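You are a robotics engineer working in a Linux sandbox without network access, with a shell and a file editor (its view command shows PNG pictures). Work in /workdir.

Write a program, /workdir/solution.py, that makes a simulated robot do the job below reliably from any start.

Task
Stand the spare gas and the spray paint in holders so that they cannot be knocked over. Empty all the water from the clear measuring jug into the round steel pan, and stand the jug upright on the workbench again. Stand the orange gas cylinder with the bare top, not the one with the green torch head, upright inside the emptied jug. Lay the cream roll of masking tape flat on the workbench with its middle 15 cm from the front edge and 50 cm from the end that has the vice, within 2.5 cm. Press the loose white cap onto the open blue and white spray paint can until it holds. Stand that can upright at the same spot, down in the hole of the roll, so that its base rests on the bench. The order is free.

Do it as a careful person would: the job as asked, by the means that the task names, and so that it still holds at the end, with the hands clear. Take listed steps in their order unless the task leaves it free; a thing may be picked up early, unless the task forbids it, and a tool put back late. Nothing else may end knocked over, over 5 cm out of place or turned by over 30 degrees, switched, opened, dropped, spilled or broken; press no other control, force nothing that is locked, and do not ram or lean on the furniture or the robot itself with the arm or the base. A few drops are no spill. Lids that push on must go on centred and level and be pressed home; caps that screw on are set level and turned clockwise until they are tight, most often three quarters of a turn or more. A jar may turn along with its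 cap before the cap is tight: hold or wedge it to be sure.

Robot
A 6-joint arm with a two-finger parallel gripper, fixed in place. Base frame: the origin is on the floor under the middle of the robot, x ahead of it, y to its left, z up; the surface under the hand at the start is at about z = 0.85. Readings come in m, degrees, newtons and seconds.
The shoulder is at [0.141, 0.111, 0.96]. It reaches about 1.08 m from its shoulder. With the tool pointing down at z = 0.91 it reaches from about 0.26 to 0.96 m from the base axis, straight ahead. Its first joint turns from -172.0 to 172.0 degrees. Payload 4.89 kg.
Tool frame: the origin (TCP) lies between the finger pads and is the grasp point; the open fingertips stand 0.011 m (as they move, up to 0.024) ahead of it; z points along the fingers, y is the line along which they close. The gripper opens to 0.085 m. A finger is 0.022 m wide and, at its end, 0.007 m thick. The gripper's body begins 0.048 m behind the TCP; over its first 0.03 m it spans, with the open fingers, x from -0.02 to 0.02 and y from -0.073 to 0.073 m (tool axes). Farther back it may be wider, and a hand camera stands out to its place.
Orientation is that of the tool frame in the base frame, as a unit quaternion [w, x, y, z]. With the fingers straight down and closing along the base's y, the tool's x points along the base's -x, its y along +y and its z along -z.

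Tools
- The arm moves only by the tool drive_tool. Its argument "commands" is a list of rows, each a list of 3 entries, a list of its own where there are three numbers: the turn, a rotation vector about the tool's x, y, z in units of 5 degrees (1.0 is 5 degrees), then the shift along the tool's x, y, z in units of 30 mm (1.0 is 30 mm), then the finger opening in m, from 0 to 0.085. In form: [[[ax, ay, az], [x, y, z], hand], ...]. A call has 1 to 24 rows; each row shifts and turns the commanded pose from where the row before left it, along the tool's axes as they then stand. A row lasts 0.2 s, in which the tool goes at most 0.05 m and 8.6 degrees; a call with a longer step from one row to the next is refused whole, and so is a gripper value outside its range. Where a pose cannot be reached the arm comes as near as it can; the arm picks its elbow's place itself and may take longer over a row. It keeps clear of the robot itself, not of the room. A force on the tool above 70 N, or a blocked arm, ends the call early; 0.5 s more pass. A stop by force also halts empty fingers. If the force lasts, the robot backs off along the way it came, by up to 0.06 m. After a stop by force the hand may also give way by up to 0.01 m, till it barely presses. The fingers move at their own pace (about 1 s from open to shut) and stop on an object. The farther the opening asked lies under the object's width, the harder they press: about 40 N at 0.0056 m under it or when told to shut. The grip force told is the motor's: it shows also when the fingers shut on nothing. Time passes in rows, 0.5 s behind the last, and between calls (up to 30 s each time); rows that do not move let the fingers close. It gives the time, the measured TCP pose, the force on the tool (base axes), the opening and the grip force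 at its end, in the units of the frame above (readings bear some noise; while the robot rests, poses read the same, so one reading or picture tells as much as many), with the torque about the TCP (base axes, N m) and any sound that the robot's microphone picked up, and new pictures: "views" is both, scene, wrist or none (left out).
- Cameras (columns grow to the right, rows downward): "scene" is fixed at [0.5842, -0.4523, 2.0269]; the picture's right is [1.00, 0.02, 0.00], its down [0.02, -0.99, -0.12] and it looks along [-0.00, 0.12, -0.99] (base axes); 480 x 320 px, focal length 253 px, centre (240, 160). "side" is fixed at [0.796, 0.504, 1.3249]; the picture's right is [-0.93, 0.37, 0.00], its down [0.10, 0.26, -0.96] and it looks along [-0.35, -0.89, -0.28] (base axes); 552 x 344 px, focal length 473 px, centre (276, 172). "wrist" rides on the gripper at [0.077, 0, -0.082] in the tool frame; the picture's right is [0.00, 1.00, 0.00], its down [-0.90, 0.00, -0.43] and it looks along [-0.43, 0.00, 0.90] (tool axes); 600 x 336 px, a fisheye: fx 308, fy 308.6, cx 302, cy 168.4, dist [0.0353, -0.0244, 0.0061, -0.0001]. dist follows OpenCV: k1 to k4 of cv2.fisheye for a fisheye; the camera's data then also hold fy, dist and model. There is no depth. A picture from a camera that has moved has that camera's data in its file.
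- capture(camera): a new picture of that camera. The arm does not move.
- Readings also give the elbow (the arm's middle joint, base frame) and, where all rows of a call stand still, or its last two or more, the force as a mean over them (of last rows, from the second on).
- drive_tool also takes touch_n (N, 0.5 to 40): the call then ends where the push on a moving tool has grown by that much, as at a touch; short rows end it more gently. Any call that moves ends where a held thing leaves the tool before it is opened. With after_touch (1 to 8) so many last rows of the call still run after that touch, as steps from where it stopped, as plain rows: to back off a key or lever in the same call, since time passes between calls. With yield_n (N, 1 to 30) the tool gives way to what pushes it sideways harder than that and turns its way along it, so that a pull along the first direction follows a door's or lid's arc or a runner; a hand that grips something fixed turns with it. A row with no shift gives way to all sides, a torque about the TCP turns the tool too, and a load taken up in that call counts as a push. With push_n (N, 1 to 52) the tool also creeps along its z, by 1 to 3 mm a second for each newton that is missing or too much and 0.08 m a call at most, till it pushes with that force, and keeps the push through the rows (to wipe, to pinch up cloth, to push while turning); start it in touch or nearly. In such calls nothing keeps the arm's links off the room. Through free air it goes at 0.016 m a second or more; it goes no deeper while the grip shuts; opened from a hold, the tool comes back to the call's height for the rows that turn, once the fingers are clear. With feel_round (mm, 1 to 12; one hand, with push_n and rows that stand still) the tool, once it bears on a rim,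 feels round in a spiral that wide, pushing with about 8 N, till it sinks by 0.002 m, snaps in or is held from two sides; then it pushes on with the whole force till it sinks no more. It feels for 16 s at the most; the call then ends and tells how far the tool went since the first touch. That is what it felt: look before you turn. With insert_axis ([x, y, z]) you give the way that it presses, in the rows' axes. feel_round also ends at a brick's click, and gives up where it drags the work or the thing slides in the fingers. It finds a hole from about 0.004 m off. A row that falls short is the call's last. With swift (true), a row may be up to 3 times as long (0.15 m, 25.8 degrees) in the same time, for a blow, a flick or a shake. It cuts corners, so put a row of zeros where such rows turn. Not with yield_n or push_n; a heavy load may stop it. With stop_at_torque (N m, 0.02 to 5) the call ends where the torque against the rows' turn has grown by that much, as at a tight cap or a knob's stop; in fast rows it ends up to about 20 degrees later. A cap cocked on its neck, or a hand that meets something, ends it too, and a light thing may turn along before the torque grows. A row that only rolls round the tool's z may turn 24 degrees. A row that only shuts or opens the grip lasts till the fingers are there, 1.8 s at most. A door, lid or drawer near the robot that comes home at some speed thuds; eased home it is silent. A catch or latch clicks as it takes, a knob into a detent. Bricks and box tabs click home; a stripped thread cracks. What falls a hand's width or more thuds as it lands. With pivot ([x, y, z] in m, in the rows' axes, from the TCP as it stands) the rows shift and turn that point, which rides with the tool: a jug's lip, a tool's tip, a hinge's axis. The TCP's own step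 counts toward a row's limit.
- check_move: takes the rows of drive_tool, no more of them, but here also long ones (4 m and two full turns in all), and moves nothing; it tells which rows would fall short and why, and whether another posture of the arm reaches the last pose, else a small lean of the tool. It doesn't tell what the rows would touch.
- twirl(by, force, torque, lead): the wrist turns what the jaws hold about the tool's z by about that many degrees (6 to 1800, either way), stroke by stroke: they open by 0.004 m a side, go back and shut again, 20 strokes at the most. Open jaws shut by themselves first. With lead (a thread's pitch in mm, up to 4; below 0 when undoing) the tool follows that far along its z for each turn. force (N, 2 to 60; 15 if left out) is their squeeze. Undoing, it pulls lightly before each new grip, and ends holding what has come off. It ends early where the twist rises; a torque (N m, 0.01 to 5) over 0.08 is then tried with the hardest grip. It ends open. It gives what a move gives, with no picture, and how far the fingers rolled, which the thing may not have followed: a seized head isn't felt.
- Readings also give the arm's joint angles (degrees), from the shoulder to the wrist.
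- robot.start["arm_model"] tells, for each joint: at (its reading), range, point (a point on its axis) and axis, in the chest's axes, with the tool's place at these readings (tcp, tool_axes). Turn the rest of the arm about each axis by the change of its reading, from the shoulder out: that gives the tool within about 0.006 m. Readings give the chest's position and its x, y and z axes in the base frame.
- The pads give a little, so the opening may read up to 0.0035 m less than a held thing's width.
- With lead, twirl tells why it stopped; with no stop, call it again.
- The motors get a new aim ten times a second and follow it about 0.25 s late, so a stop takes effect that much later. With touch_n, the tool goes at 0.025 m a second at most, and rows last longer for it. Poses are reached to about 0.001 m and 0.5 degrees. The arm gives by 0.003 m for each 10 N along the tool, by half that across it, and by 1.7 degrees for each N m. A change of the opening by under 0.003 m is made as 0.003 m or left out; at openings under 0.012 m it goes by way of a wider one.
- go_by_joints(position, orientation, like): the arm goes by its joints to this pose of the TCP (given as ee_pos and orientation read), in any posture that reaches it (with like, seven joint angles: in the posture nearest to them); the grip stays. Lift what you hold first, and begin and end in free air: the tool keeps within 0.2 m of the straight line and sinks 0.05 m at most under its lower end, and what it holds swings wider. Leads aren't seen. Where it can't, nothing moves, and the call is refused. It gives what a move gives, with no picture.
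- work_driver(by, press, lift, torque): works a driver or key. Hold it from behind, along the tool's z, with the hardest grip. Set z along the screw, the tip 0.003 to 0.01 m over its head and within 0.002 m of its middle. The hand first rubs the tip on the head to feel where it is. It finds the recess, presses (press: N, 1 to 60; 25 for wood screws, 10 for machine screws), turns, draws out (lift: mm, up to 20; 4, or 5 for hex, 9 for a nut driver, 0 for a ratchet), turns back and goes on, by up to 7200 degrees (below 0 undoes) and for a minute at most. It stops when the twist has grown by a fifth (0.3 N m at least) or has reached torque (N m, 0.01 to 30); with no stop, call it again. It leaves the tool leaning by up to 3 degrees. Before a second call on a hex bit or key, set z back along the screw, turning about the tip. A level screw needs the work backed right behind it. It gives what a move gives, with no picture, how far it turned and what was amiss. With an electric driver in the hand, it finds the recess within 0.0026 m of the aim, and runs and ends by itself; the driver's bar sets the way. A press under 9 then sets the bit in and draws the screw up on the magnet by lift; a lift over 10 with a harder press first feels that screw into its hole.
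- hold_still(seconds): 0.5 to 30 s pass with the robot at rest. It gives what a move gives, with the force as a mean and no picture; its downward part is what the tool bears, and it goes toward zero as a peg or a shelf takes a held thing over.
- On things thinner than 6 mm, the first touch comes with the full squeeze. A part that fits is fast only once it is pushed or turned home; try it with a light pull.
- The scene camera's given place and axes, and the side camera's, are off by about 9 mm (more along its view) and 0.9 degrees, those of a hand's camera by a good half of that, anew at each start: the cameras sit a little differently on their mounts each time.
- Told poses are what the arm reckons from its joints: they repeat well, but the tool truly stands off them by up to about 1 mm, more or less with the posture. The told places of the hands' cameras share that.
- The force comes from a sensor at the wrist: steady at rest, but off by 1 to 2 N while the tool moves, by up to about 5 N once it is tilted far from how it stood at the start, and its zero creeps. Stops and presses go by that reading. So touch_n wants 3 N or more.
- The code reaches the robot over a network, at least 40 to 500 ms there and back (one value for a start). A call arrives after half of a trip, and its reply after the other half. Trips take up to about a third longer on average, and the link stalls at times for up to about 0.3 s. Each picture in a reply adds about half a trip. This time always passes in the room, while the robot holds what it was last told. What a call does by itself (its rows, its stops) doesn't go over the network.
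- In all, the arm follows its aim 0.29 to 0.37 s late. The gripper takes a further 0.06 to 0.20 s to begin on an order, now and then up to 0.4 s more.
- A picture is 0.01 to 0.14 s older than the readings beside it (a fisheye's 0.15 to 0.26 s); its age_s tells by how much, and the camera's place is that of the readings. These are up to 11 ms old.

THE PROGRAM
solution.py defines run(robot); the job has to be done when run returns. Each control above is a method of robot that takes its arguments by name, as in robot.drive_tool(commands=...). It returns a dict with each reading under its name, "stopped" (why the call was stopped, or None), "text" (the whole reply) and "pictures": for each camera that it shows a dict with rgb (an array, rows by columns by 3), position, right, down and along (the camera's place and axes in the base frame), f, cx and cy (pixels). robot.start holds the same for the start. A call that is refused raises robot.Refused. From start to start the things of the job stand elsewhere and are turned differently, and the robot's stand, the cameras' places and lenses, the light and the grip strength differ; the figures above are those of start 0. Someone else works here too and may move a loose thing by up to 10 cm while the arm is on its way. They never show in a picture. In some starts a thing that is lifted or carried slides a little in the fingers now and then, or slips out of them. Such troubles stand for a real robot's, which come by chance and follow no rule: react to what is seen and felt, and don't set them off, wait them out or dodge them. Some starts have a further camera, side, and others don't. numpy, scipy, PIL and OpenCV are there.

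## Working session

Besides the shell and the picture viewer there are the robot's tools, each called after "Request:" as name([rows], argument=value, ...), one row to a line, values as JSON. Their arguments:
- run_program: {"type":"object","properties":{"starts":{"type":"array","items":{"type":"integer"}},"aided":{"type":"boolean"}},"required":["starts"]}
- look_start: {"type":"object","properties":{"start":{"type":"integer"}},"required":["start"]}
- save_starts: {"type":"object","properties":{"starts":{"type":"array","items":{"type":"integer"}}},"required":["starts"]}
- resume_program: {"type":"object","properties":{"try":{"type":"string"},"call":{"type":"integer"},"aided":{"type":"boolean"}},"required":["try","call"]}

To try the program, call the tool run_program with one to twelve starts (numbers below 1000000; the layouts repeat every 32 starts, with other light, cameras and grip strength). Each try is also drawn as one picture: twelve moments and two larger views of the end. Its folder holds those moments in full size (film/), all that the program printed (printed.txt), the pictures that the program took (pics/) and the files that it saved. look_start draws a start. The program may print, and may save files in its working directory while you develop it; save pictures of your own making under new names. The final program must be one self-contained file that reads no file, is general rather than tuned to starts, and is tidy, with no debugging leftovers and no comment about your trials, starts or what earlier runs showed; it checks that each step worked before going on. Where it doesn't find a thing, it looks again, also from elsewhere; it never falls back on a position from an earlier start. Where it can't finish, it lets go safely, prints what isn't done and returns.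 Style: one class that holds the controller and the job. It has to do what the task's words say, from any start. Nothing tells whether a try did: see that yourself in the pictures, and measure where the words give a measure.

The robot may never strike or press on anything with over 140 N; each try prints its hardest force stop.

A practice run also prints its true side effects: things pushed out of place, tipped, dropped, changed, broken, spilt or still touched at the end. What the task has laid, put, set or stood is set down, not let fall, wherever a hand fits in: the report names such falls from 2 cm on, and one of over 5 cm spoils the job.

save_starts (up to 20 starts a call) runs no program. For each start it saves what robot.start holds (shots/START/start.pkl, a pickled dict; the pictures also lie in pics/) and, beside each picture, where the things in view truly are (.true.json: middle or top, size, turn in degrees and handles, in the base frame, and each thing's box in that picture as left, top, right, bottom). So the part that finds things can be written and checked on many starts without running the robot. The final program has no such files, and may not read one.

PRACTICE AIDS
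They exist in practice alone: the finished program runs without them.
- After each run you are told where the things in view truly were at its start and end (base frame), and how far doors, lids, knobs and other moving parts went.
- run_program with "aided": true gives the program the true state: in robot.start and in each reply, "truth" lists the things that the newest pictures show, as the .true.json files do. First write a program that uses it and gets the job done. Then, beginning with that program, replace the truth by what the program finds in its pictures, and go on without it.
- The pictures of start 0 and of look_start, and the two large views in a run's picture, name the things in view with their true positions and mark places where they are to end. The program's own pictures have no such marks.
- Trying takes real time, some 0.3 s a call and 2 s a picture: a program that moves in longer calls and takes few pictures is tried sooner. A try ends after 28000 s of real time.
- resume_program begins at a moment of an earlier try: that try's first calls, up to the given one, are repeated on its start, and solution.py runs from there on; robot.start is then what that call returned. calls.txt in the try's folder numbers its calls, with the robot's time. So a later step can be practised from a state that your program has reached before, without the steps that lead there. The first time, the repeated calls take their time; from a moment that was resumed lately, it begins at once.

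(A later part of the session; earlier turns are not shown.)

```bash
cd /workdir; cat dev/p2_arm.py dev/p3_plan.py
```

```text
    # ------------------------------------------------------------------ the arm's geometry

    def read_arm_model(self):
        """Link lengths and joint ranges from the robot's own description."""
        start = self.robot.start
        model = start["arm_model"]
        point, axis = np.array(model["point"]), np.array(model["axis"])
        across = axis[1]

        def span(a, b):
            return norm(b - a - ((b - a) @ across) * across)

        return SimpleNamespace(
            base=np.array(start["chest position"]) + [point[0, 0], point[0, 1], point[1, 2]],
            upper=span(point[1], point[3]), fore=span(point[3], point[4]),
            side=(point[6] - point[0]) @ across, wrist=abs((point[6] - point[5]) @ axis[5]),
            tool=(np.array(model["tcp"]) - point[5]) @ axis[6],
            limits=np.delete(np.array(model["range"]), 2, axis=0))

    def posture(self, poses):
        """Joint angles and link places for tool poses, elbow up and wrist behind the tool.

        `slack` tells, in degrees, how far the posture is from a joint limit or a singular pose.
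        """
        arm = self.arm
        fingers = poses[..., :3, 2]
        wrist = poses[..., :3, 3] - arm.tool * fingers
        offset = wrist - arm.base
        radius = np.maximum(norm(offset[..., :2]), arm.side + 1e-6)
        pan = bearing(offset) - np.degrees(np.arcsin(arm.side / radius))
        out, across = heading(pan), heading(pan + 90.0)
        bend = np.degrees(np.arccos(np.clip(dot(fingers, across), -1, 1)))
        link = np.cross(fingers, across)
        link /= norm(link)[..., None] + 1e-9
        ahead, above = dot(offset - arm.wrist * link, out), (offset - arm.wrist * link)[..., 2]
        cosine = (ahead ** 2 + above ** 2 - arm.upper ** 2 - arm.fore ** 2) / (2 * arm.upper * arm.fore)
        elbow = np.arccos(np.clip(cosine, -1, 1))
        shoulder = np.arctan2(ahead, above) - np.arctan2(arm.fore * np.sin(elbow), arm.upper + arm.fore * np.cos(elbow))
        pitch = np.degrees(shoulder + elbow + np.arctan2(link[..., 2], dot(link, out)))
        tool_x = poses[..., :3, 0]
        roll = np.degrees(np.arctan2(dot(np.cross(-link, tool_x), fingers), dot(-link, tool_x)))
        joints = np.stack([pan, np.degrees(shoulder), np.degrees(elbow), pitch, bend, roll], -1)
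        slack = np.minimum(joints - arm.limits[:, 0], arm.limits[:, 1] - joints).min(-1) - 4.0
        slack = np.minimum.reduce([slack, joints[..., 2] - 14.0, bend - 15.0, 143.0 - bend, (radius - 0.22) * 300.0])
        joint = arm.base + arm.upper * (np.sin(shoulder)[..., None] * out + np.cos(shoulder)[..., None] * UP)
        return SimpleNamespace(joints=joints, slack=slack, elbow=joint, wrist=wrist, link=link, across=across)

    def spheres(self, poses, opening):
        """Balls that cover the arm and the hand: their centres, their radii, and the posture's slack."""
        arm, at = self.arm, self.posture(poses)
        knee = at.wrist - arm.wrist * at.link
        fore_end = knee - arm.side * at.across
        balls = [(arm.base + share * (at.elbow - arm.base) + 0.138 * at.across, 0.068) for share in (0.4, 0.6, 0.8, 1.0)]
        balls += [(at.elbow + share * (fore_end - at.elbow), 0.066 - 0.02 * share) for share in np.linspace(0, 1, 8)]
        balls += [(fore_end - 0.025 * at.across, 0.047), (fore_end + 0.065 * at.across, 0.045), (knee, 0.046),
                  (knee - 0.03 * at.link, 0.05), (knee + 0.05 * at.link, 0.045)]
        half = opening / 2
        hand = [(0, 0, -arm.tool - 0.03, 0.05), (0, 0, -arm.tool + 0.02, 0.048), (0, 0, -0.17, 0.046),
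                (0, 0, -0.125, 0.044), (0, 0, -0.085, 0.04), (0.082, 0, -0.094, 0.032), (0.055, 0, -0.125, 0.025)]
        for side in (-1, 1):
            hand += [(0, side * (half + 0.002), 0.006, 0.013), (0, side * (half + 0.008), -0.015, 0.016),
                     (0, side * (half + 0.017), -0.036, 0.019), (0, side * (0.043 + 0.2 * half), -0.07, 0.022)]
        hand = np.array(hand)
        centres = np.concatenate([np.stack([c for c, _ in balls], -2), apply(poses, hand[:, :3])], -2)
        return centres, np.r_[[r for _, r in balls], hand[:, 3]], at.slack

    def posts(self, without=()):
        """All that stands on the bench as upright cylinders: rows of x, y, radius, top."""
        rows = [self.clutter]
        for name, place in self.things.items():
            if name in without or name == self.held:
                continue
            radius, height = SIZE[name]
            if tilt(place):
                rows.append([[x, y, radius, BENCH_Z + 2 * radius] for x, y, _ in apply(place, np.linspace(0, height * UP, 7))])
                continue
            rows.append([[place[0, 3], place[1, 3], radius, place[2, 3] + height]])
            if name == "jug":
                for along, width in ((0.05, 0.022), (-0.07, 0.014), (-HANDLE + 0.004, 0.016)):
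                    rows.append([[*apply(place, [[along, 0, 0]])[0, :2], width, place[2, 3] + height]])
        return np.concatenate(rows)

    @staticmethod
    def distance_to(posts, centres, radii):
        """Least distance of the balls (..., n, 3) from the posts."""
        least = np.full(centres.shape[:-2], 1.0)
        for x, y, radius, top in posts:
            beside = np.hypot(centres[..., 0] - x, centres[..., 1] - y) - radius
            over = centres[..., 2] - top
            gap = np.where((beside > 0) & (over > 0), np.hypot(beside, over), np.maximum(beside, over))
            least = np.minimum(least, (gap - radii).min(-1))
        return least

    @staticmethod
    def hull(name):
        """Points on a thing's surface, in its own frame."""
        radius, height = SIZE[name]
        levels = np.linspace(0, height, 2 + int(height / 0.04))
        if name != "jug":
            return np.concatenate([circle(radius, level, 10) for level in levels])
        rings = [circle(0.05 + (radius - 0.05) * level / height, level, 10) for level in np.linspace(0, height, 7)]
        return np.concatenate(rings + [[LIP, [-HANDLE - 0.008, 0, 0.025], [-HANDLE - 0.008, 0, 0.13]]])

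    def room(self, poses, opening, without=(), load=None, extra=None):
        """Clearance and joint slack at tool poses; `load` is a thing's name and the tool's pose in its frame."""
        centres, radii, slack = self.spheres(poses, opening)
        posts = self.posts(without) if extra is None else np.concatenate([self.posts(without), extra])
        clear = np.minimum(self.distance_to(posts, centres, radii),
                           (centres[..., :-8, 2] - radii[:-8] - BENCH_Z).min(-1) + 0.01)
        if load is not None:
            points = apply(poses @ np.linalg.inv(load[1]), self.hull(load[0]))
            clear = np.minimum(clear, self.distance_to(posts, points, 0.0))
        return clear, slack

    @staticmethod
    def strain(clear, slack):
        """Cost of being near things or joint limits; infinite where a pose will not do."""
        cost = (np.maximum(0.0, 0.05 - clear) / 0.025) ** 2 + (np.maximum(0.0, 20.0 - slack) / 15.0) ** 2
        return np.where((clear > 0.006) & (slack > 0.0), cost, np.inf)

    def cost(self, stations, opening, **context):
        """Worst strain over a few stations, each an array of poses with one entry per choice."""
        return np.max([self.strain(*self.room(poses, opening, **context)) for poses in stations], axis=0)

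    def radial(self, position):
        """The azimuth in which the tool points straight away from the arm's base at this place."""
        offset = np.asarray(position)[..., :2] - self.arm.base[:2]
        return bearing(offset) - np.degrees(np.arcsin(np.minimum(1.0, self.arm.side / norm(offset))))

    def sweep(self, a, b, winding):
        """Poses that swing round the arm's base from a to b, turning about the vertical on the way."""
        shares = np.linspace(0, 1, 25)
        from_a, from_b = a[:3, 3] - self.arm.base, b[:3, 3] - self.arm.base
        swing = wrap(bearing(from_b) - bearing(from_a))
        radius = np.interp(shares, [0, 1], [norm(from_a[:2]), norm(from_b[:2])])
        position = self.arm.base + radius[:, None] * heading(bearing(from_a) + shares * swing)
        position[:, 2] = np.interp(shares, [0, 1], [a[2, 3], b[2, 3]])
        change = b[:3, :3] @ a[:3, :3].T
        yaw = math.degrees(math.atan2(change[1, 0] - change[0, 1], change[0, 0] + change[1, 1]))
        yaw = swing + wrap(yaw - swing) + 360.0 * winding
        rest = between(a, pose(b[:3, 3], turn("z", -yaw) @ b[:3, :3]), shares)
        return pose(position, turn("z", shares * yaw) @ rest[:, :3, :3])

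    def route(self, a, b, opening, load=None, without=()):
        """The best way from a to b that goes up, across and down, or None. A load is kept low where there is room."""
        best, least = None, np.inf
        context = dict(load=load, without=without)
        allowed = min(0.012, self.room(np.array([a, b]), opening, **context)[0].min() - 0.002)
        low, high = sorted((a[2, 3], b[2, 3]))
        levels = np.r_[np.arange(high, 1.45, 0.04), np.arange(high - 0.08, low, -0.08), low]
        for winding, level, draw, late in itertools.product((0, -1, 1), levels, (0.0, 0.1, 0.2), (0, 5, 10, 15, 20)):
            cost = 4.0 * abs(level - high) + 3.0 * draw + abs(winding)
            if cost >= least or late and (load is None or level <= a[2, 3]):
                continue
            tops = []
            for end in (a, b):
                outward = end[:2, 3] - self.arm.base[:2]
                inward = -outward / norm(outward) * np.clip(norm(outward) - 0.5, 0.0, draw)
                tops.append(shifted(end, [*inward, level - end[2, 3]]))
            across = self.sweep(*tops, winding)
            first = shifted(across[:late + 1], (a[2, 3] - level) * UP) if late else a[None]
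            path = np.concatenate([[a], resample(np.concatenate([[a], first, across[late:], [b]]), 0.02, 6.0)])
            if load is not None:
                feet = (path @ np.linalg.inv(load[1]))[:, :3, 3] - BENCH_Z * UP
                grazing = (norm(feet[:, None, :2] - self.litter[:, :2]) < SIZE[load[0]][0]).any(1) & (feet[:, 2] < 0.07)
                cost += 1.5 * feet[:, 2].sum() + 0.5 * grazing.sum()
            at = self.posture(path)
            if cost >= least or at.slack[1:].min() < min(0.0, at.slack[0] - 0.5) or abs(np.diff(at.joints, axis=0)).max() > 30.0:
                continue
            clear = self.room(path, opening, **context)[0]
            cost += 0.25 * np.sum((np.maximum(0.0, (0.07 if load is None else 0.055) - clear) / 0.03) ** 2)
            if clear.min() >= allowed and cost < least:
                best, least = path, cost
        return best
    # ------------------------------------------------------------------ choosing grips and places

    def grips(self, name):
        """Ways to take a thing: tool poses in its frame, where the approach to each begins, and a cost."""
        if name == "jug":
            azimuth = np.array([90.0, -90.0])
            tool = pose(np.array([-HANDLE, 0, 0.094]) - 0.007 * heading(azimuth), aim(azimuth, 60.0))
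            return SimpleNamespace(tool=tool, near=shifted(tool, -0.05 * heading(azimuth)), opening=0.034,
                                   snug=0.019, width=0.0105, lift=0.12, cost=np.zeros(2))
        azimuth, lean, side = (a.ravel() for a in np.meshgrid(
            np.arange(0.0, 360.0, 15.0), {"gas": [62.0], "tape": [0.0, 15.0, 30.0], "can": [0.0, 15.0]}.get(name, [0.0]),
            [-1.0, 1.0] if name in ("tape", "rim") else [0.0]))
        wall, height, back, opening, width = {
            "gas": (0.0, 0.206, 0.085, OPEN, 0.070), "can": (0.0, 0.139, 0.075, OPEN, 0.066),
            "cap": (0.0, 0.029, 0.06, OPEN, 0.066), "tape": (0.047, 0.028, 0.05, 0.045, 0.019),
            "rim": (0.0565, 0.128, 0.06, 0.034, 0.005)}[name]
        position = wall * side[:, None] * heading(azimuth + 90.0) + height * UP
        cost = 0.0 * lean if name == "gas" else lean / 15.0
        if name == "rim":
            cost = np.where(abs(abs(wrap(bearing(position))) - 95.0) < 40.0, 0.0, np.inf)
        tool = pose(position, aim(azimuth, lean))
        near = backed(tool, back) if name == "gas" else shifted(tool, back * UP)
        return SimpleNamespace(tool=tool, near=near, opening=opening, snug=None, width=width,
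                               lift=0.18 if name == "gas" else 0.06, cost=cost)

    def grip_costs(self, name, kind, frames, without=()):
        """Cost of each grip of this kind on a thing that stands at each of the frames, as (frames, grips)."""
        ways = self.grips(kind)
        if name == "cap" and self.apart("cap", "can") < 0.02:
            without = ("can",)
        tool, near = frames[:, None] @ ways.tool, frames[:, None] @ ways.near
        cost = self.cost([tool, near, shifted(near, 0.06 * UP), shifted(tool, ways.lift * UP)], ways.opening,
                         without=(name, *without))
        roll = self.posture(tool).joints[..., 5]
        return cost + ways.cost + (roll / 120.0) ** 2

    def plan_raising(self, name):
        """A grip on a fallen thing, and tool poses that tip it a quarter turn about the edge on which it rests."""
        frame, (radius, height), (level, leans) = self.things[name], SIZE[name], RAISING[name]
        lying = tilt(frame) == 90
        azimuth, lean, roll, twist = (a.ravel() for a in np.meshgrid(
            [0.0] if lying else np.arange(0.0, 360.0, 30.0), leans, [0.0, 180.0], np.arange(-180.0, 181.0, 30.0)))
        grips = pose(level * UP, aim(azimuth, lean + tilt(frame) - 90.0) @ turn("z", roll))
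        edges = pose(radius * heading(azimuth) + (0.0 if lying else height) * UP, turn("z", azimuth))
        pivots, shares = frame @ edges, np.linspace(0.0, 1.0, 19)[:, None]
        turns = turn("z", twist * shares ** 2) @ pivots[:, :3, :3] @ turn("y", -90.0 * shares)
        paths = pose(pivots[:, :3, 3], turns) @ np.linalg.inv(edges) @ grips
        cost = self.cost([backed(paths[0], 0.07), *paths[::2], backed(paths[-1], 0.07)], OPEN, without=(name,))
        cost += self.cost(paths[6::2], OPEN, without=(name,), load=(name, grips)) + (twist / 90.0) ** 2
        cost[abs(np.diff(self.posture(paths).joints, axis=0)).max((0, 2)) > 45.0] = np.inf
        best = np.argmin(cost)
        if not np.isfinite(cost[best]):
            raise RuntimeError(f"no room to stand the fallen {name} up again")
        tool = grips[best][None]
        return SimpleNamespace(tool=tool, near=backed(tool, 0.07), opening=OPEN, snug=None, width=2 * radius - 0.0015), paths[:, best]

    def plan_pour(self, grip):
        """Tool poses that tip the jug over the pan, the lip as low as the arm allows, and their cost."""
        pan = self.things["pan"][:3, 3]
        tilts = np.array([0.0, 20.0, 35.0, 50.0, 65.0, 80.0, 95.0, 108.0])
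        lowest = SIZE["pan"][1] + np.array([0.195, 0.175, 0.135, 0.095, 0.065, 0.045, 0.04, 0.04])
        rises = np.arange(0.0, 0.141, 0.02)
        square = self.radial(pan) - bearing(grip[:3, 2])
        swing, drift, draw = (a.ravel() for a in np.meshgrid(np.arange(-45.0, 46.0, 15.0), [-30.0, 0.0, 30.0], [0.0, 0.025, 0.045]))
        azimuth = (square + swing)[:, None] + drift[:, None] * (tilts - 60.0) / 108.0
        spot = pan - draw[:, None, None] * heading(self.radial(pan)) - 0.025 * heading(azimuth)

        def tool_poses(spot, height, azimuth, tilt):
            attitude = turn("z", azimuth) @ turn("y", tilt)
            return pose(spot + height[..., None] * UP - attitude @ LIP, attitude) @ grip

        poses = tool_poses(spot[:, :, None], lowest[:, None] + rises, azimuth[:, :, None], tilts[:, None])
        clear, slack = self.room(poses, 0.012, without=("jug",))
        points = apply(poses @ np.linalg.inv(grip), self.hull("jug"))
        clear = np.minimum(clear, self.distance_to(self.posts(("jug",)), points, 0.0) + 0.012)
        costs = self.strain(clear - 0.006, slack) + (rises / 0.06) ** 2 * np.where(tilts > 40.0, 1.0, 0.2)[:, None]
        worst = costs.min(-1)
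        total = 0.5 * (worst.max(-1) + worst.mean(-1)) + (draw / 0.04) ** 2 + (swing / 60.0) ** 2 + (drift / 60.0) ** 2
        best = np.argmin(total)
        fine = np.arange(0.0, tilts[-1] + 1.0, 2.0)
        heights = lowest + rises[costs[best].argmin(-1)]
        path = tool_poses(np.stack([np.interp(fine, tilts, column) for column in spot[best].T], -1),
                          np.interp(fine, tilts, heights), np.interp(fine, tilts, azimuth[best]), fine)
        return SimpleNamespace(path=path, tilts=fine, heights=heights, cost=total[best])
```

```bash
cd /workdir; cat dev/p4_eyes.py dev/p5_find.py
```

```text
    # ------------------------------------------------------------------ pictures

    def make_view(self, picture):
        """A picture with its camera, its colours as logarithms, and a mask of what the hand doesn't hide."""
        axes = Rotation.from_matrix(np.column_stack([picture["right"], picture["down"], picture["along"]])).as_matrix()
        on_hand = picture.get("model") == "fisheye"
        view = SimpleNamespace(
            told=pose(picture["position"], axes), on_hand=on_hand,
            focal=np.array([picture["f"], picture.get("fy", picture["f"])]),
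            centre=np.array([picture["cx"], picture["cy"]]) - 0.5,
            lens=np.r_[np.array(picture["dist"])[::-1], 1.0] if on_hand else None,
            grey=cv2.cvtColor(picture["rgb"], cv2.COLOR_RGB2GRAY))
        view.place = view.told @ self.mount if on_hand else view.told
        red, green, blue = np.moveaxis(np.log(cv2.GaussianBlur(picture["rgb"].astype(np.float32), (0, 0), 0.7) + 6.0), -1, 0)
        view.tone = np.dstack([(red + green + blue) / 3.0, red - green, green - blue])
        view.seen = np.zeros(view.grey.shape, np.float32)
        view.seen[3:-3, 3:-3] = 1.0
        for points in self.hiding(on_hand):
            cv2.fillConvexPoly(view.seen, cv2.convexHull(project(view, points).round().astype(np.int32)), 0.0)
        return view

    def hiding(self, on_hand):
        """Clouds of points that cover the parts of the robot in a camera's way."""
        tool, half = self.measured(), self.state["opening"] / 2
        if not on_hand:
            centres, radii, _ = self.spheres(tool, 2 * half)
            return [centre + circle(radius + 0.025, 0.0, 12) for centre, radius in zip(centres, radii)]
        tip = 0.026 - 0.3 * half
        boxes = [((-0.013, 0.013), (side * (half - 0.003), side * (half + 0.016)), (tip - 0.04, tip)) for side in (-1, 1)]
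        boxes += [((-0.02, 0.021), (side * 0.8 * half, side * (half + 0.034)), (-0.06, tip - 0.04)) for side in (-1, 1)]
        boxes += [((-0.02, 0.021), (-0.04, 0.04), (-0.06, -0.046))]
        clouds = [apply(tool, list(itertools.product(*box))) for box in boxes]
        if self.held in ("can", "cap", "gas"):
            clouds.append(apply(tool @ np.linalg.inv(self.grip), self.hull(self.held) * [1.12, 1.12, 1.0]))
        return clouds

    def calibrate(self, views):
        """Find how the hand's camera truly sits, from the grain of the bench in these and all earlier such views."""
        plane = apply(self.front, grid(np.arange(-0.8, 0.8, 0.0013), np.arange(0.0, BENCH_DEPTH, 0.0013)))
        sift = cv2.SIFT_create(contrastThreshold=0.008)
        for view in views:
            pixels = project(view, plane)
            steep = (view.place[2, 3] - BENCH_Z) / norm(plane - view.place[:3, 3]) > 0.55
            mask = cv2.erode(((sample(view.seen, pixels) > 0.99) & steep).astype(np.uint8), np.ones((9, 9)))
            points, marks = sift.detectAndCompute(sample(view.grey, pixels), mask)
            if len(points) < 2:
                continue
            at = sample(plane.astype(np.float32), np.array([point.pt for point in points]))
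            new = SimpleNamespace(told=view.told, marks=marks, at=at, rays=(at - view.place[:3, 3]) @ view.place[:3, :3])
            for old in self.grains:
                same = [(best.queryIdx, best.trainIdx) for best, second in cv2.BFMatcher().knnMatch(new.marks, old.marks, k=2)
                        if best.distance < 0.75 * second.distance and norm(at[best.queryIdx] - old.at[best.trainIdx]) < 0.03]
                self.matches += [((new.told, old.told), (new.rays[a], old.rays[b])) for a, b in same[::1 + len(same) // 150]]
            self.grains.append(new)
        if len(self.matches) < 30:
            return
        places, rays = (np.array(column) for column in zip(*self.matches))

        def mount(values):
            return pose(values[:3], Rotation.from_rotvec(values[3:]).as_matrix())

        def misfit(values):
            moved = places @ mount(values)
            start, way = moved[..., :3, 3], (moved[..., :3, :3] @ rays[..., None])[..., 0]
            hits = start + way * (BENCH_Z - start[..., 2:]) / way[..., 2:]
            return np.r_[1000.0 * (hits[:, 0, :2] - hits[:, 1, :2]).ravel(), values / 0.01]

        values = np.zeros(6)
        for loss in ("soft_l1", "cauchy"):
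            values = least_squares(misfit, values, loss=loss, f_scale=0.5, x_scale=0.01).x
        self.mount = mount(values)
        for view in views:
            view.place = view.told @ self.mount

    # ------------------------------------------------------------------ finding the bench

    @staticmethod
    def mean_over(views, images, points):
        """The mean of some images of the views at the points (n, m, 3), over m and over what is seen."""
        pixels = [project(view, points) for view in views]
        total = sum(sample(image * view.seen, at).sum(1) for view, image, at in zip(views, images, pixels))
        return total / (sum(sample(view.seen, at).sum(1) for view, at in zip(views, pixels)) + 0.2 * points.shape[1])

    def find_front(self, views, azimuths, distances, depth):
        """A frame on the bench's front edge, next to the robot: the line with wood beyond it and floor before it."""
        warmth = [view.tone[..., 1] + 2.0 * view.tone[..., 2] for view in views]
        warmth = [np.clip(image - np.percentile(image, 80), -0.25, 0.0) + 0.125 for image in warmth]
        foot = np.r_[self.arm.base[:2], BENCH_Z]
        step = distances[1] - distances[0]
        kernel = np.repeat([1.0, 0.0, -1.0], [round(depth / step), 1, round(depth / step)])
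        lines = grid(np.arange(-0.6, 0.6, 0.02), distances).swapaxes(0, 1)
        scores = np.array([np.convolve(self.mean_over(views, warmth, apply(pose(foot, turn("z", azimuth - 90.0)), lines)), kernel, "valid")
                           for azimuth in azimuths])
        which, where = np.unravel_index(np.argmax(scores), scores.shape)
        return pose(foot + distances[where + len(kernel) // 2] * heading(azimuths[which]), turn("z", azimuths[which] - 90.0))

    def covered(self, views, points, sought=None):
        """Which of these points show neither bare wood nor one of the job's things, the sought one apart."""
        sums = 0.0
        for view in views:
            free = np.ones_like(view.seen)
            for name in self.things.keys() - {sought}:
                outline = project(view, apply(self.things[name], self.hull(name) * [1.2, 1.2, 1.03]))
                cv2.fillConvexPoly(free, cv2.convexHull(outline.round().astype(np.int32)), 0.0)
            sums += sample(self.colours(view) * free[..., None], project(view, points))
        return sums[..., WOOD] < 0.3 * sums[..., -1] - 0.1

    def find_corner(self, views):
        """The frame at the front corner of the end that has the vice, with x along the bench."""
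        along = np.arange(-1.2, 1.2, 0.004)
        strip = apply(self.front, grid(along, np.arange(0.02, 0.11, 0.01)))
        steel = self.covered(views, strip)
        bare = ~self.covered(views, strip + 0.2 * self.front[:3, 1])
        vice = along[np.argmax(np.convolve(steel.mean(1) * bare.mean(1), np.ones(35), "same"))]
        ends = vice + np.r_[-np.arange(0.05, 0.45, 0.001), np.arange(0.05, 0.45, 0.001)]
        outward = np.sign(ends - vice)
        lines = apply(self.front, grid(ends, np.arange(0.02, BENCH_DEPTH, 0.01)))
        total, count = 0.0, 30.0
        for view in views:
            inner, outer = (project(view, lines + side * outward[:, None, None] * self.front[:3, 0]) for side in (-0.003, 0.003))
            over = (ends - (view.place[:3, 3] - self.front[:3, 3]) @ self.front[:3, 0]) * outward > 0.0
            seen = sample(view.seen, inner) * sample(view.seen, outer) * over[:, None]
            step = norm((sample(view.tone, inner) - sample(view.tone, outer)) * [1.0, 2.0, 2.0])
            total += (seen * np.log1p(step / 0.05) * sample(self.colours(view), inner)[..., WOOD]).sum(1)
            count += seen.sum(1)
        best = np.argmax(total / count)
        if (total / count)[best] < 0.8:
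            raise RuntimeError("can't make out the bench's end by the vice")
        return shifted(self.front, ends[best] * self.front[:3, 0]) @ np.diag([-outward[best], 1.0, 1.0, 1.0])

    def map_clutter(self, views):
        """Note where other things lie on the bench; the bulky ones become posts to keep clear of."""
        cell, overhang = 0.01, 12
        points = apply(self.bench, grid(np.arange(0.015, BENCH_LENGTH, cell), np.arange(0.015 - overhang * cell, BENCH_DEPTH - 0.01, cell)))
        other = self.covered(views, points[:, overhang:]).astype(np.uint8)
        self.litter = points[:, overhang:][cv2.morphologyEx(other, cv2.MORPH_OPEN, np.ones((3, 3))) > 0]
        bulky = cv2.morphologyEx(cv2.morphologyEx(other, cv2.MORPH_CLOSE, np.ones((3, 3))), cv2.MORPH_OPEN, np.ones((7, 7)))
        bulky = np.pad(bulky, ((0, 0), (overhang, 0)), "edge") * (norm(points[..., :2] - self.arm.base[:2]) < 1.25)
        depth = cell * cv2.distanceTransform(np.pad(bulky, 1), cv2.DIST_L2, 5)[1:-1, 1:-1].ravel()
        points, posts = points.reshape(-1, 3), []
        while depth.any():
            middle, radius = points[np.argmax(depth)], depth.max() + 0.02
            posts.append([middle[0], middle[1], radius, BENCH_Z + CLUTTER_HEIGHT])
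            depth = depth * (norm(points - middle) > radius)
        self.clutter = np.reshape(posts, (-1, 4))

    # ------------------------------------------------------------------ finding things

    def colours(self, view):
        """How grey, pale, orange, green, blue and like the bench each pixel is, and the mask, as one image."""
        if not hasattr(view, "colours"):
            light, red, yellow = np.moveaxis(view.tone - self.wood[view.on_hand], -1, 0)
            dull = -(0.87 * red + 0.5 * yellow)
            grey = ramp(dull, 0.08, 0.18)
            pale = ramp(light + dull, 0.2, 0.5) * ramp(dull, 0.04, 0.12)
            orange = ramp(red, 0.2, 0.35) * ramp(yellow, 0.1, 0.2)
            green = ramp(red, -0.4, -0.55) * ramp(yellow, -0.15, -0.05)
            blue = ramp(yellow, -0.3, -0.45)
            wood = ramp(dull, 0.15, 0.1) * ramp(red, 0.25, 0.15) * ramp(abs(yellow - 0.25 * red), 0.08, 0.05) * ramp(abs(light), 0.7, 0.45)
            view.colours = (np.dstack([grey, pale, orange, green, blue, wood, np.ones_like(wood)]) * view.seen[..., None]).astype(np.float32)
        return view.colours

    def colour_match(self, name, views, frames):
        """How well the colours in the views suit a thing in each of the frames, which have the same tilt."""
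        score = 0.0
        for radius, height, colour, weight in PATCHES[name, tilt(frames[0])]:
            points = apply(frames, circle(radius, height, 12))
            sums = sum(sample(self.colours(view), project(view, points)).sum(1) for view in views)
            score += weight * (sums[:, colour] + (-1.0 < weight < 0.0)) / (sums[:, -1] + 2.0)
        return score

    @staticmethod
    def edges(name, view, frame):
        """Points in a thing's frame where the view should show an edge, in runs of four, and the way across."""
        eye = apply(np.linalg.inv(frame), view.place[None, :3, 3])[0]
        lines = [(circle(radius, height, 48)[np.arange(49) % 48], 8 + int(radius * 300), UP)
                 for radius, height in (RIMS[name] if tilt(frame) == 0 else [])]
        if name == "jug":
            angles = np.arange(-165.0, 166.0, 5.0)
            radii = np.interp(abs(angles), [0, 10, 20, 30], [0.07, 0.067, 0.0615, 0.059])
            lines.append((radii[:, None] * heading(angles) + LIP[2] * UP, 48, UP))
            lines += [(np.array([[-0.064, side, 0.135], [-0.092, side, 0.135]]), 4, UP) for side in (-0.0105, 0.0105)]
            lines.append((np.array([[-0.06, 0.0, 0.135], [-0.08, 0.0, 0.135]]), 3, UP))
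        if name in PROFILE:
            surface = np.concatenate([circle(radius, height, 72) for radius, height in PROFILE[name]])
            rays, forward = surface - eye, SIZE[name][1] / 2 * UP - eye
            flat = rays @ np.linalg.svd(forward[None])[2][1:].T / (rays @ forward)[:, None]
            order = cv2.convexHull(flat.astype(np.float32), returnPoints=False).ravel()
            lines.append((surface[np.r_[order, order[0]]], 40, None))
        points, across = [], []
        for line, runs, facing in lines:
            at, along = spaced(line, 4 * runs)
            normal = np.cross(along, at - eye if facing is None else facing)
            points.append(at)
            across.append(normal / norm(normal)[:, None] * norm(at - eye)[:, None] / view.focal[0])
        return np.concatenate(points), np.concatenate(across)

    def edge_match(self, name, views, frame, frames, blur):
        """How clearly the views show a thing's edges, for each of the frames near `frame`."""
        total, count = 0.0, 8.0
        for view in views:
            points, across = self.edges(name, view, frame)
            wide = np.clip(blur / np.median(norm(across)), 1.5, 6.0)
            tone = cv2.GaussianBlur(view.tone, (0, 0), wide / 3.0) if wide > 2.0 else view.tone
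            pixels = project(view, apply(frames, np.concatenate([points - wide * across, points, points + wide * across])))
            shape = (len(frames), 3, -1, 4)
            values = sample(tone, pixels).reshape(*shape, 3).mean(3) * [1.0, 2.0, 2.0]
            seen = sample(view.seen, pixels).reshape(shape).min((1, 3))
            strength = norm(np.diff(values, axis=1)).sum(1)
            total += (seen * np.log1p(strength / 0.03)).sum(1)
            count += seen.sum(1)
        return total / count

    def fit(self, name, views, frame):
        """The frame near this one that suits the edges best, and how far it stands out from its neighbours."""
        turning = name == "jug" or tilt(frame) == 90
        turns = np.arange(0.0, 360.0, 4.0) if name == "jug" else np.arange(-15.0, 16.0, 3.0)
        for step, count, angles in ((0.003, 5, [0.0]), (0.0015, 1, turns), (0.0012, 3, [-3.0, 0.0, 3.0]),
                                    (0.0004, 2, np.arange(-2.0, 3.0))):
            centre = middle(name, frame)
            moves = pose(centre + square(count * step, step)[:, None], turn("z", angles if turning else [0.0]))
            frames = moves.reshape(-1, 4, 4) @ shifted(frame, -centre)
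            scores = self.edge_match(name, views, frame, frames, step)
            frame = frames[np.argmax(scores)]
        around = self.edge_match(name, views, frame, shifted(frame, circle(0.012, 0.0, 12)), step)
        return frame, scores.max() - np.median(around)

    def candidates(self, name, views, frames, count):
        """The few frames that look most like the thing: first by colour, then by a rough search for edges."""
        others = self.posts((name, *MAY_TOUCH[name], *(("cap",) if name == "can" and self.capped else ())))
        colour = self.colour_match(name, views, frames)
        colour[self.distance_to(others, frames[:, None, :3, 3], 0.0) < -0.02] = -np.inf
        ranked = []
        for _ in range(count):
            frame, score = frames[np.argmax(colour)], colour.max()
            colour[norm(frames[:, :3, 3] - frame[:3, 3]) < 0.022] = -np.inf
            edge = self.edge_match(name, views, frame, shifted(frame, square(0.015, 0.003)), 0.003)
            ranked.append((score + (edge.max() - np.median(edge)) / CLEAR_EDGES[name], frame))
        return [frame for _, frame in sorted(ranked, key=lambda entry: -entry[0])[:5]]

    def find(self, name, views, points, count, likely=()):
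        """The frame of a thing that rests near one of the points (n, 3), or None if the views don't show it."""
        starts = [*likely, *self.candidates(name, views, pose(points), count)]
        for angle in (90, 180):
            if self.upset and (name, angle) in PATCHES:
                places = points[(points[:, 2] < BENCH_Z + 0.01) & self.covered(views, points + 0.03 * UP, name)]
                if len(places):
                    starts += self.candidates(name, views, resting(name, places, angle), count)
        best, most = None, -np.inf
        for start in starts:
            frame, edge = self.fit(name, views, start)
            score = self.colour_match(name, views, frame[None])[0]
            if edge > CLEAR_EDGES[name] and score > 0.0 and edge + score > most:
                best, most = frame, edge + score
        return best

    def find_near(self, name, views):
        """Look for a thing around its last place: on the bench, or on what it may have come to stand on."""
        last = self.things[name]
        points = [np.r_[middle(name, last)[:2], BENCH_Z] + square(0.132, 0.006)]
        for top, under, height, reach in (("can", "tape", 0.025, 0.06), ("cap", "tape", 0.025, 0.06),
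                                          ("cap", "can", CAP_SEAT, 0.012)):
            if name == top and self.apart(top, under) < 0.15:
                points.append(self.things[under][:3, 3] + height * UP + square(reach, 0.006))
        return self.find(name, views, np.concatenate(points), 8, [last])

    def find_anywhere(self, names, views):
        points = apply(self.front, grid(np.arange(-1.0, 1.0, 0.01), np.arange(0.03, BENCH_DEPTH - 0.02, 0.01)).reshape(-1, 3))
        for name in names:
            in_reach = norm(points[:, :2] - self.arm.base[:2]) < (1.2 if name == "pan" else 1.05)
            frame = self.find(name, views, points[in_reach], 30)
            if frame is not None:
                self.things[name] = frame
                self.clutter = self.clutter[norm(self.clutter[:, :2] - frame[:2, 3]) > SIZE[name][0]]

    def glimpse(self, name):
        """Roughly where the fixed camera shows a thing, by its colours alone, or None."""
        centres = self.things[name][:3, 3] + square(0.15, 0.005)
        scores = self.colour_match(name, [self.look("scene")], pose(centres))
        return centres[scores > scores.max() - 0.03].mean(0) if scores.max() > 0.55 else None

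    def apart(self, a, b):
        """Level distance between two things as last seen; infinite if one of them wasn't found."""
        if a not in self.things or b not in self.things:
            return np.inf
        return norm(self.things[a][:2, 3] - self.things[b][:2, 3])

    # ------------------------------------------------------------------ looking about

    def look(self, camera="wrist"):
        return self.make_view(self.robot.capture(camera=camera)["pictures"][camera])

    def look_at(self, target, distance, slant, turned):
        """A view of a point, from the place within reach that comes nearest to this distance and direction."""
        more, flatter, aside = (a.ravel() for a in np.meshgrid(
            [0.0, 0.05, 0.1, 0.2], [0.0, 8.0, 16.0, 26.0, 36.0, -10.0], np.arange(-180.0, 180.0, 15.0)))
        attitude = aim(self.radial(target) + turned + aside, slant + flatter - 25.6)
        camera = target - (distance + more)[:, None] * (attitude @ [-0.432, 0.0, 0.902])
        poses = pose(camera - attitude @ [0.077, 0.0, -0.082], attitude)
        cost = self.cost([poses], OPEN) + more / 0.06 + abs(flatter) / 12.0 + abs(aside) / 40.0
        if not np.isfinite(cost.min()):
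            raise RuntimeError("the camera can't be brought to a place")
        self.opening = OPEN
        self.travel(poses[np.argmin(cost)])
        return self.look()

    def look_round(self):
        """Views from high up of all the bench within reach; each round looks from other places."""
        other = self.rounds % 3
        self.rounds += 1
        return [self.look_at(apply(self.front, [[along * (1.0, 1.3, 0.75)[other], inward, 0.0]])[0], distance, slant,
                             turned + (0.0, -40.0, 40.0)[other]) for along, inward, distance, slant, turned in ROUND]

    def look_over(self, name):
        """Views from close above a thing's last place."""
        radius, height = SIZE[name]
        place = self.things[name]
        views = [self.look_at(middle(name, place) + height / 2 * UP, max(0.22, 3.0 * radius), 10.0, turned)
                 for turned in ((-45.0, 45.0) if name == "jug" or tilt(place) else (0.0,))]
        self.calibrate(views)
        return views

    def survey(self):
        """Find the bench, the things of the job, and what else lies about."""
        first = [self.look("scene"), self.look()]
        self.front = self.find_front(first, np.arange(-180.0, 180.0, 3.0), np.arange(-0.03, 0.85, 0.01), 0.15)
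        views = self.look_round()
        self.calibrate(views)
        inward = self.front[:3, 1]
        over = [view for view in views if (view.place[:3, 3] - self.front[:3, 3]) @ inward > 0.06] or views
        self.front = self.find_front(over, bearing(inward) + np.arange(-15.0, 15.0, 0.2),
                                     (self.front[:3, 3] - self.arm.base) @ inward + np.arange(-0.1, 0.1, 0.001), 0.006)
        points = apply(self.front, grid(np.arange(-0.4, 0.6, 0.01), np.arange(0.05, 0.7, 0.01)))
        for group in (views, first[:1]):
            pixels = [project(view, points) for view in group]
            self.wood[group[0].on_hand] = np.median(np.concatenate(
                [sample(view.tone, at)[sample(view.seen, at) > 0.99] for view, at in zip(group, pixels)]), axis=0)
        self.find_anywhere(CLEAR_EDGES, views)
        self.bench = self.find_corner(views)
        self.map_clutter(views)
        for name in ("gas", "can"):
            self.locate(name)

    def locate(self, name):
        """Find a thing exactly, from close above. Search the bench if it is gone, and stand it up if it has fallen."""
        searches = 0
        for _ in range(10):
            if name not in self.things:
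                searches += 1
                if searches > 3:
                    break
                self.rise(BENCH_Z + 0.4 - self.aimed[2, 3])
                self.find_anywhere([name], self.look_round())
                continue
            last, views = self.things[name], self.look_over(name)
            frame = self.find_near(name, views)
            if frame is None:
                del self.things[name]
                continue
            self.things[name] = frame
            if norm(middle(name, frame) - middle(name, last)) < 0.035 and tilt(frame) == tilt(last):
                if tilt(frame) == 0:
                    return views
                while tilt(self.things[name]):
                    self.raise_up(name)
        raise RuntimeError(f"can't find the {name} standing on the bench")

    def stays(self, name, leeway, exact=True):
        """Whether the hand's camera shows a thing where it was. An exact view also mends its place."""
        frame = self.find_near(name, [self.look()])
        if frame is None:
            return False
        near = norm(frame[:3, 3] - self.things[name][:3, 3]) < leeway
        if exact or not near:
            self.things[name] = frame
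        return near
```

```bash
cd /workdir; cat dev/p6_job.py
```

```text
    # ------------------------------------------------------------------ taking and setting down

    def spot(self):
        """The frame of the place where the roll belongs."""
        return pose(apply(self.bench, [[*SPOT, 0.0]])[0])

    def off_spot(self, name):
        return norm(self.things[name][:2, 3] - self.spot()[:2, 3]) if name in self.things else np.inf

    def free_places(self, name, margin):
        """Bare points of the bench where a thing has room, away from the edges and from the roll's place."""
        points = apply(self.bench, grid(np.arange(0.12, BENCH_LENGTH - 0.1, 0.03), np.arange(0.12, BENCH_DEPTH - 0.1, 0.03)).reshape(-1, 3))
        reach = norm(points[:, :2] - self.arm.base[:2])
        radius = SIZE[name][0]
        free = self.distance_to(self.posts((name,)), points[:, None], radius) > margin
        free &= (norm(points[:, None] - self.litter) > radius + 0.01).all(1)
        free &= (reach > 0.42) & (reach < 0.82) & (norm(points - self.spot()[:3, 3]) > radius + 0.15)
        if not free.any():
            raise RuntimeError(f"no room to stand the {name}")
        return points[free]

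    def jug_places(self):
        """Frames in which the jug has room to stand, and how far each is from where it stood."""
        frames = pose(self.free_places("jug", 0.04)[:, None], turn("z", np.arange(0.0, 360.0, 20.0))).reshape(-1, 4, 4)
        handles = apply(frames, [[-HANDLE, 0, 0.02]])
        room = (self.distance_to(self.posts(("jug",)), handles, 0.0) > 0.04) & (norm(handles[:, 0] - self.spot()[:3, 3]) > 0.17)
        if not room.any():
            raise RuntimeError("no room to stand the jug")
        return frames[room], norm(frames[room, :3, 3] - self.things["jug"][:3, 3])

    def approach(self, name, kind, further):
        """Bring the open hand before a thing, following it if it is moved. Returns which grip was chosen."""
        ways = self.grips(kind)
        for _ in range(4):
            frame = self.things[name]
            costs = self.grip_costs(name, kind, frame[None])[0] + further
            for missed in self.missed:
                costs = costs + 2.0 * (abs(frame @ ways.tool - missed).max((1, 2)) < 0.1)
            index = np.argmin(costs)
            if not np.isfinite(costs[index]):
                raise RuntimeError(f"no room to grip the {name}")
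            self.opening = ways.opening
            self.travel(shifted(frame @ ways.near[index], 0.06 * UP))
            if name == "jug":
                return index
            if self.stays(name, 0.02, exact=name != "gas"):
                self.align(self.things[name] @ ways.near[index])
                if self.stays(name, 0.012, exact=name != "gas"):
                    return index
            self.locate(name)
        raise RuntimeError(f"the {name} doesn't stay where it was seen")

    def grasp(self, name, ways, index):
        """From before a thing, feel the way in and close the fingers on it."""
        frame = self.things[name]
        tool, near = frame @ ways.tool[index], frame @ ways.near[index]
        self.way = SimpleNamespace(back=np.linalg.inv(tool) @ near, opening=ways.opening, snug=ways.snug,
                                   name=name, index=index)
        self.missed.append(tool)
        self.align(near)
        short = 0.0
        if ways.snug:
            short = self.feel(between(near, tool, [0.72])[0], 5.0)
            if not short:
                self.fingers(ways.snug)
        if short or self.feel(tool, 7.0 if ways.snug else 5.0, 0.005) > 0.005:
            self.opening = ways.opening
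            self.move(near, 0.01)
            raise RuntimeError(f"the fingers met something on their way to the {name}")
        self.tare = self.weigh()
        self.fingers(0.0)
        if abs(self.state["opening"] - ways.width) > 0.0042 or self.state["opening"] < 0.0015:
            raise RuntimeError(f"the fingers didn't close on the {name}")
        self.missed.pop()
        self.held, self.grip = name, np.linalg.inv(frame) @ self.measured()

    def take(self, name, kind, further):
        """Grip a thing and lift it a little. `further` is what each way to grip it will cost later on."""
        self.grasp(name, self.grips(kind), self.approach(name, kind, further))
        self.move(shifted(self.aimed, 0.04 * UP), 0.008, rest=1)

    def raise_up(self, name):
        """Tip a fallen thing a quarter turn toward standing."""
        ways, path = self.plan_raising(name)
        self.opening = OPEN
        self.travel(shifted(self.things[name] @ ways.near[0], 0.05 * UP))
        self.grasp(name, ways, 0)
        self.follow(shifted(path[1:], 0.002 * UP), 0.008, 2.5, rest=1)
        self.feel(shifted(self.aimed, -0.01 * UP), 4.0, 0.01)
        self.things[name] = path[-1] @ np.linalg.inv(ways.tool[0])
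        self.let_go()

    def let_go(self):
        """Open the fingers and draw them back the way they came."""
        self.held = None
        away = self.aimed @ self.way.back
        if self.way.snug:
            self.fingers(self.way.snug)
            self.move(between(self.aimed, away, [0.35])[0], 0.005, ease=0)
        self.fingers(self.way.opening)
        self.move(away, 0.01, rest=2)

    def carry(self, frame, height=0.04, without=()):
        """Bring the held thing over a place."""
        self.travel(shifted(frame @ self.grip, height * UP), without)

    def set_down(self, frame, leeway=0.035):
        """Lower the held thing into its place till it stands, and let go; not if it is stopped well above it."""
        target = frame @ self.grip
        above = shifted(target, (self.aimed[2, 3] - target[2, 3]) * UP)
        self.align(above)
        if self.feel(shifted(target, -0.012 * UP), 4.0, 0.02) - 0.012 > leeway:
            self.move(above, 0.01)
            raise RuntimeError(f"the {self.held} met something on its way down")
        self.things[self.held] = upright(self.measured() @ np.linalg.inv(self.grip), frame[2, 3] - BENCH_Z)
        self.let_go()

    def take_for(self, name, kind, frames, extra, without=()):
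        """Take a thing so that it can be stood in one of these frames. Returns the handiest of them."""
        costs = self.grip_costs(name, kind, frames, without) + extra[:, None]
        self.take(name, kind, costs.min(0))
        return frames[np.argmin(costs[:, self.way.index])]

    def shift(self, name, kind, frames, extra):
        frame = self.take_for(name, kind, frames, extra)
        self.carry(frame)
        self.set_down(frame)

    @staticmethod
    def turned(frame, dislike=1.0):
        """The same place in all turns about the vertical, with a cost for turning."""
        angles = np.arange(-180.0, 180.0, 15.0)
        return pose(frame[:3, 3], turn("z", angles)), dislike * (angles / 180.0) ** 2

    # ------------------------------------------------------------------ the parts of the job

    def empty_jug(self):
        """Take the jug by its handle, turning it first if the handle is out of reach, pour, and stand it again."""
        self.locate("pan")
        self.locate("jug")
        if not self.emptied:
            pan_seen = self.glimpse("pan")
            pours = np.array([self.plan_pour(tool).cost for tool in self.grips("jug").tool])
            if not np.isfinite(pours).any():
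                raise RuntimeError("the arm can't pour into the pan where it stands")
            further = 0.5 * (pours - pours.min())
            if (self.grip_costs("jug", "jug", self.things["jug"][None]) + further).min() > 1.3 + len(self.missed):
                frames, distance = self.jug_places()
                cost = (self.grip_costs("jug", "jug", frames) + further).min(1) + 4.0 * distance
                order = np.argsort(cost)[:40]
                self.shift("jug", "rim", frames[order], 2.0 * cost[order])
                self.locate("jug")
            self.take("jug", "jug", further)
            self.pour(pan_seen)
            self.stand_jug()

    def pour(self, pan_seen):
        """Tip the held jug over the pan till it is as light as an empty one, or nearly so and no more comes."""
        weight = self.weigh() - self.tare
        for _ in range(4):
            plan = self.plan_pour(self.grip)
            if not np.isfinite(plan.cost):
                raise RuntimeError("the arm can't pour into the pan where it stands")
            self.travel(plan.path[0])
            pan_now = self.glimpse("pan")
            if pan_seen is not None and pan_now is not None and norm(pan_now - pan_seen) > 0.025:
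                self.things["pan"], pan_seen = shifted(self.things["pan"], pan_now - pan_seen), pan_now
                continue
            before = self.weigh()
            self.follow(plan.path[plan.tilts <= 30.0], 0.012, 3.0, ease=3)
            self.follow(plan.path[plan.tilts > 30.0], 0.005, 1.2, ease=1)
            self.state = self.robot.hold_still(seconds=4.0)
            self.follow(plan.path[::-1], 0.02, 5.0, rest=2)
            lost = before - self.weigh()
            weight -= lost
            if weight < JUG_WEIGHT + (1.5 if lost > 0.5 else 3.0):
                self.emptied = True
                return
        raise RuntimeError("the jug didn't come empty")

    def stand_jug(self):
        """Stand the jug near its old place, where the gas cylinder can be lowered into it."""
        frames, distance = self.jug_places()
        cost = self.grip_costs("jug", "jug", frames)[:, self.way.index] + 4.0 * distance
        order = np.argsort(cost)[:40]
        for_gas = self.grip_costs("gas", "gas", pose(frames[order, :3, 3]), ("jug",)).min(1)
        frame = frames[order[np.argmin(cost[order] + np.minimum(for_gas, 20.0))]]
        self.carry(frame)
        self.set_down(frame)

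    def stand_gas(self):
        self.locate("jug")
        self.locate("gas")
        frame = self.take_for("gas", "gas", *self.turned(upright(self.things["jug"], 0.004)))
        self.carry(frame, SIZE["jug"][1] + 0.035)
        self.set_down(frame)
        self.check_gas()

    def check_gas(self):
        """See where the cylinder stands. If no jug's floor shows round its foot, look for the jug beside it."""
        view = self.locate("gas")[0]
        foot = self.things["gas"][:3, 3]
        ring = foot + 0.044 * heading(bearing(view.place[:3, 3] - foot) + np.arange(-40.0, 41.0, 10.0))
        if sample(self.colours(view), project(view, ring))[:, GREY].mean() < 0.3:
            frame = self.find_near("jug", self.look_over("jug"))
            if frame is not None and norm(frame[:3, 3] - foot) > 0.08:
                self.things["jug"] = frame

    def lay_tape(self):
        """Move aside what stands on the roll or in its place, and lay the roll there."""
        self.locate("tape")
        for name in ("can", "cap"):
            if min(self.off_spot(name), self.apart(name, "tape") + 0.02) < SIZE[name][0] + SIZE["tape"][0] + 0.012:
                self.locate(name)
                points = self.free_places(name, 0.05)
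                distance = norm(points - self.things[name][:3, 3])
                order = np.argsort(distance)[:25]
                self.shift(name, name, pose(points[order]), 5.0 * distance[order])
        self.shift("tape", "tape", *self.turned(self.spot()))
        self.locate("tape")

    def stand_can(self):
        self.locate("can")
        frame = self.take_for("can", "can", *self.turned(self.things["tape"]), ("tape",))
        self.carry(frame, 0.055)
        if not self.stays("tape", 0.01) and self.off_spot("tape") > ON_SPOT:
            raise RuntimeError("the roll is no longer in its place")
        self.set_down(pose(self.things["tape"][:3, 3], frame[:3, :3]), 0.018)
        if not self.stays("can", 0.005, exact=False):
            self.locate("can")

    def press_cap(self):
        """Set the cap on the can, press till it snaps, and try it with a light pull."""
        if self.missed or "can" not in self.things:
            self.locate("can")
        self.locate("cap")
        frame = self.take_for("cap", "cap", *self.turned(shifted(self.things["can"], CAP_SEAT * UP), 8.0), ("can",))
        self.carry(frame, 0.056)
        if self.apart("can", "tape") < 0.01 and not self.stays("tape", 0.008, exact=False):
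            self.missed.append(self.aimed)
            raise RuntimeError("the can is no longer where it was stood")
        target = frame @ self.grip
        self.align(shifted(target, 0.052 * UP))
        self.feel(shifted(target, -0.01 * UP), 5.0, 0.014)
        snapped = False
        for _ in range(12):
            self.move(shifted(self.aimed, -0.003 * UP), 0.001, ease=0, rest=2)
            push = self.state["force"][2] + self.tare
            if snapped or push > 32.0:
                break
            snapped = "snap" in self.state["text"]
        self.move(shifted(self.aimed, (0.01 + 0.0003 * push) * UP), 0.003, ease=0, rest=2)
        if self.weigh() - self.tare < CAN_WEIGHT / 2:
            self.move(shifted(self.aimed, 0.06 * UP), 0.01)
            self.missed.append(target)
            raise RuntimeError("the cap doesn't hold")
        self.capped, self.things["cap"] = True, frame
        self.feel(shifted(self.aimed, -0.025 * UP), 4.0, 0.019)
        self.let_go()

    def inspect(self):
        """A last look at all that was stood and laid."""
        if self.capped:
            self.locate("cap")
            self.capped = self.things["cap"][2, 3] > BENCH_Z + 0.1
            if self.capped:
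                self.things["can"] = upright(self.things["cap"], self.things["can"][2, 3] - BENCH_Z)
        if "tape" in self.things:
            self.locate("tape")
        if self.apart("gas", "jug") < IN_JUG:
            self.check_gas()

    # ------------------------------------------------------------------ the whole job

    def parts(self):
        """The parts of the job: their words, whether they hold as last seen, whether they can be begun, and how."""
        if self.bench is None:
            return [("find the bench and its things", False, True, self.survey)]
        laid = self.off_spot("tape") < ON_SPOT
        stood = self.apart("can", "tape") < 0.011 and self.things["can"][2, 3] < BENCH_Z + 0.01
        return [("empty the jug into the pan and stand it upright", self.emptied and "jug" in self.things, True, self.empty_jug),
                ("stand the gas cylinder in the jug", self.apart("gas", "jug") < IN_JUG, self.emptied, self.stand_gas),
                ("lay the roll of tape in its place", laid, not self.capped, self.lay_tape),
                ("stand the can in the roll", stood, laid and not self.capped, self.stand_can),
                ("press the cap onto the can", self.capped, True, self.press_cap)]

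    def attempt(self, step):
        """Do one step. If it goes wrong, say so and get the hand free."""
        try:
            step()
            return True
        except (RuntimeError, KeyError, self.robot.Refused) as trouble:
            print(f"Trouble: {trouble}")
            self.upset = True
            return False

    def put_back(self):
        """Stand the held thing where it was taken from."""
        frame = self.things[self.held]
        self.carry(frame, 0.045)
        self.set_down(frame)

    def put_aside(self):
        """Stand the held thing on the nearest free place."""
        points = self.free_places(self.held, 0.02)
        frames = pose(points, (self.aimed @ np.linalg.inv(self.grip))[:3, :3])
        frames = np.array([upright(frame) for frame in frames])
        cost = self.cost([frames @ self.grip], self.state["opening"]) + 10.0 * norm(points[:, :2] - self.aimed[:2, 3])
        self.things[self.held] = frames[np.argmin(cost)]
        self.put_back()

    def put_here(self):
        """Lower the held thing till something bears it, and let go."""
        self.feel(shifted(self.aimed, (BENCH_Z - 0.01 - (self.aimed @ np.linalg.inv(self.grip))[2, 3]) * UP))
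        self.things[self.held] = upright(self.aimed @ np.linalg.inv(self.grip))
        self.let_go()

    def recover(self):
        """Empty the hand safely, and see where the last thing handled has got to."""
        name = self.held or self.way and self.way.name
        for put in (self.put_back, self.put_aside, self.put_here):
            if self.held:
                self.attempt(put)
        if self.opening == 0.0 and not self.held:
            self.attempt(self.let_go)
        if name in self.things and not self.held:
            self.attempt(lambda: self.locate(name))

    def run(self):
        tries, inspected = collections.Counter(), False
        while not self.held:
            due = [(words, step) for words, done, ready, step in self.parts() if not done and ready and tries[words] < TRIES]
            if due:
                tries[due[0][0]] += 1
                inspected = False
                if self.attempt(due[0][1]):
                    self.missed.clear()
                else:
                    self.recover()
            elif inspected:
                break
            else:
                self.attempt(self.inspect)
                inspected = True
        if not self.held:
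            self.attempt(lambda: self.rise(BENCH_Z + 0.42 - self.aimed[2, 3]))
        left = [words for words, done, _, _ in self.parts() if not done]
        print("Not done: " + "; ".join(left) + "." if left else "The job is done.")


def run(robot):
    Job(robot).run()
```

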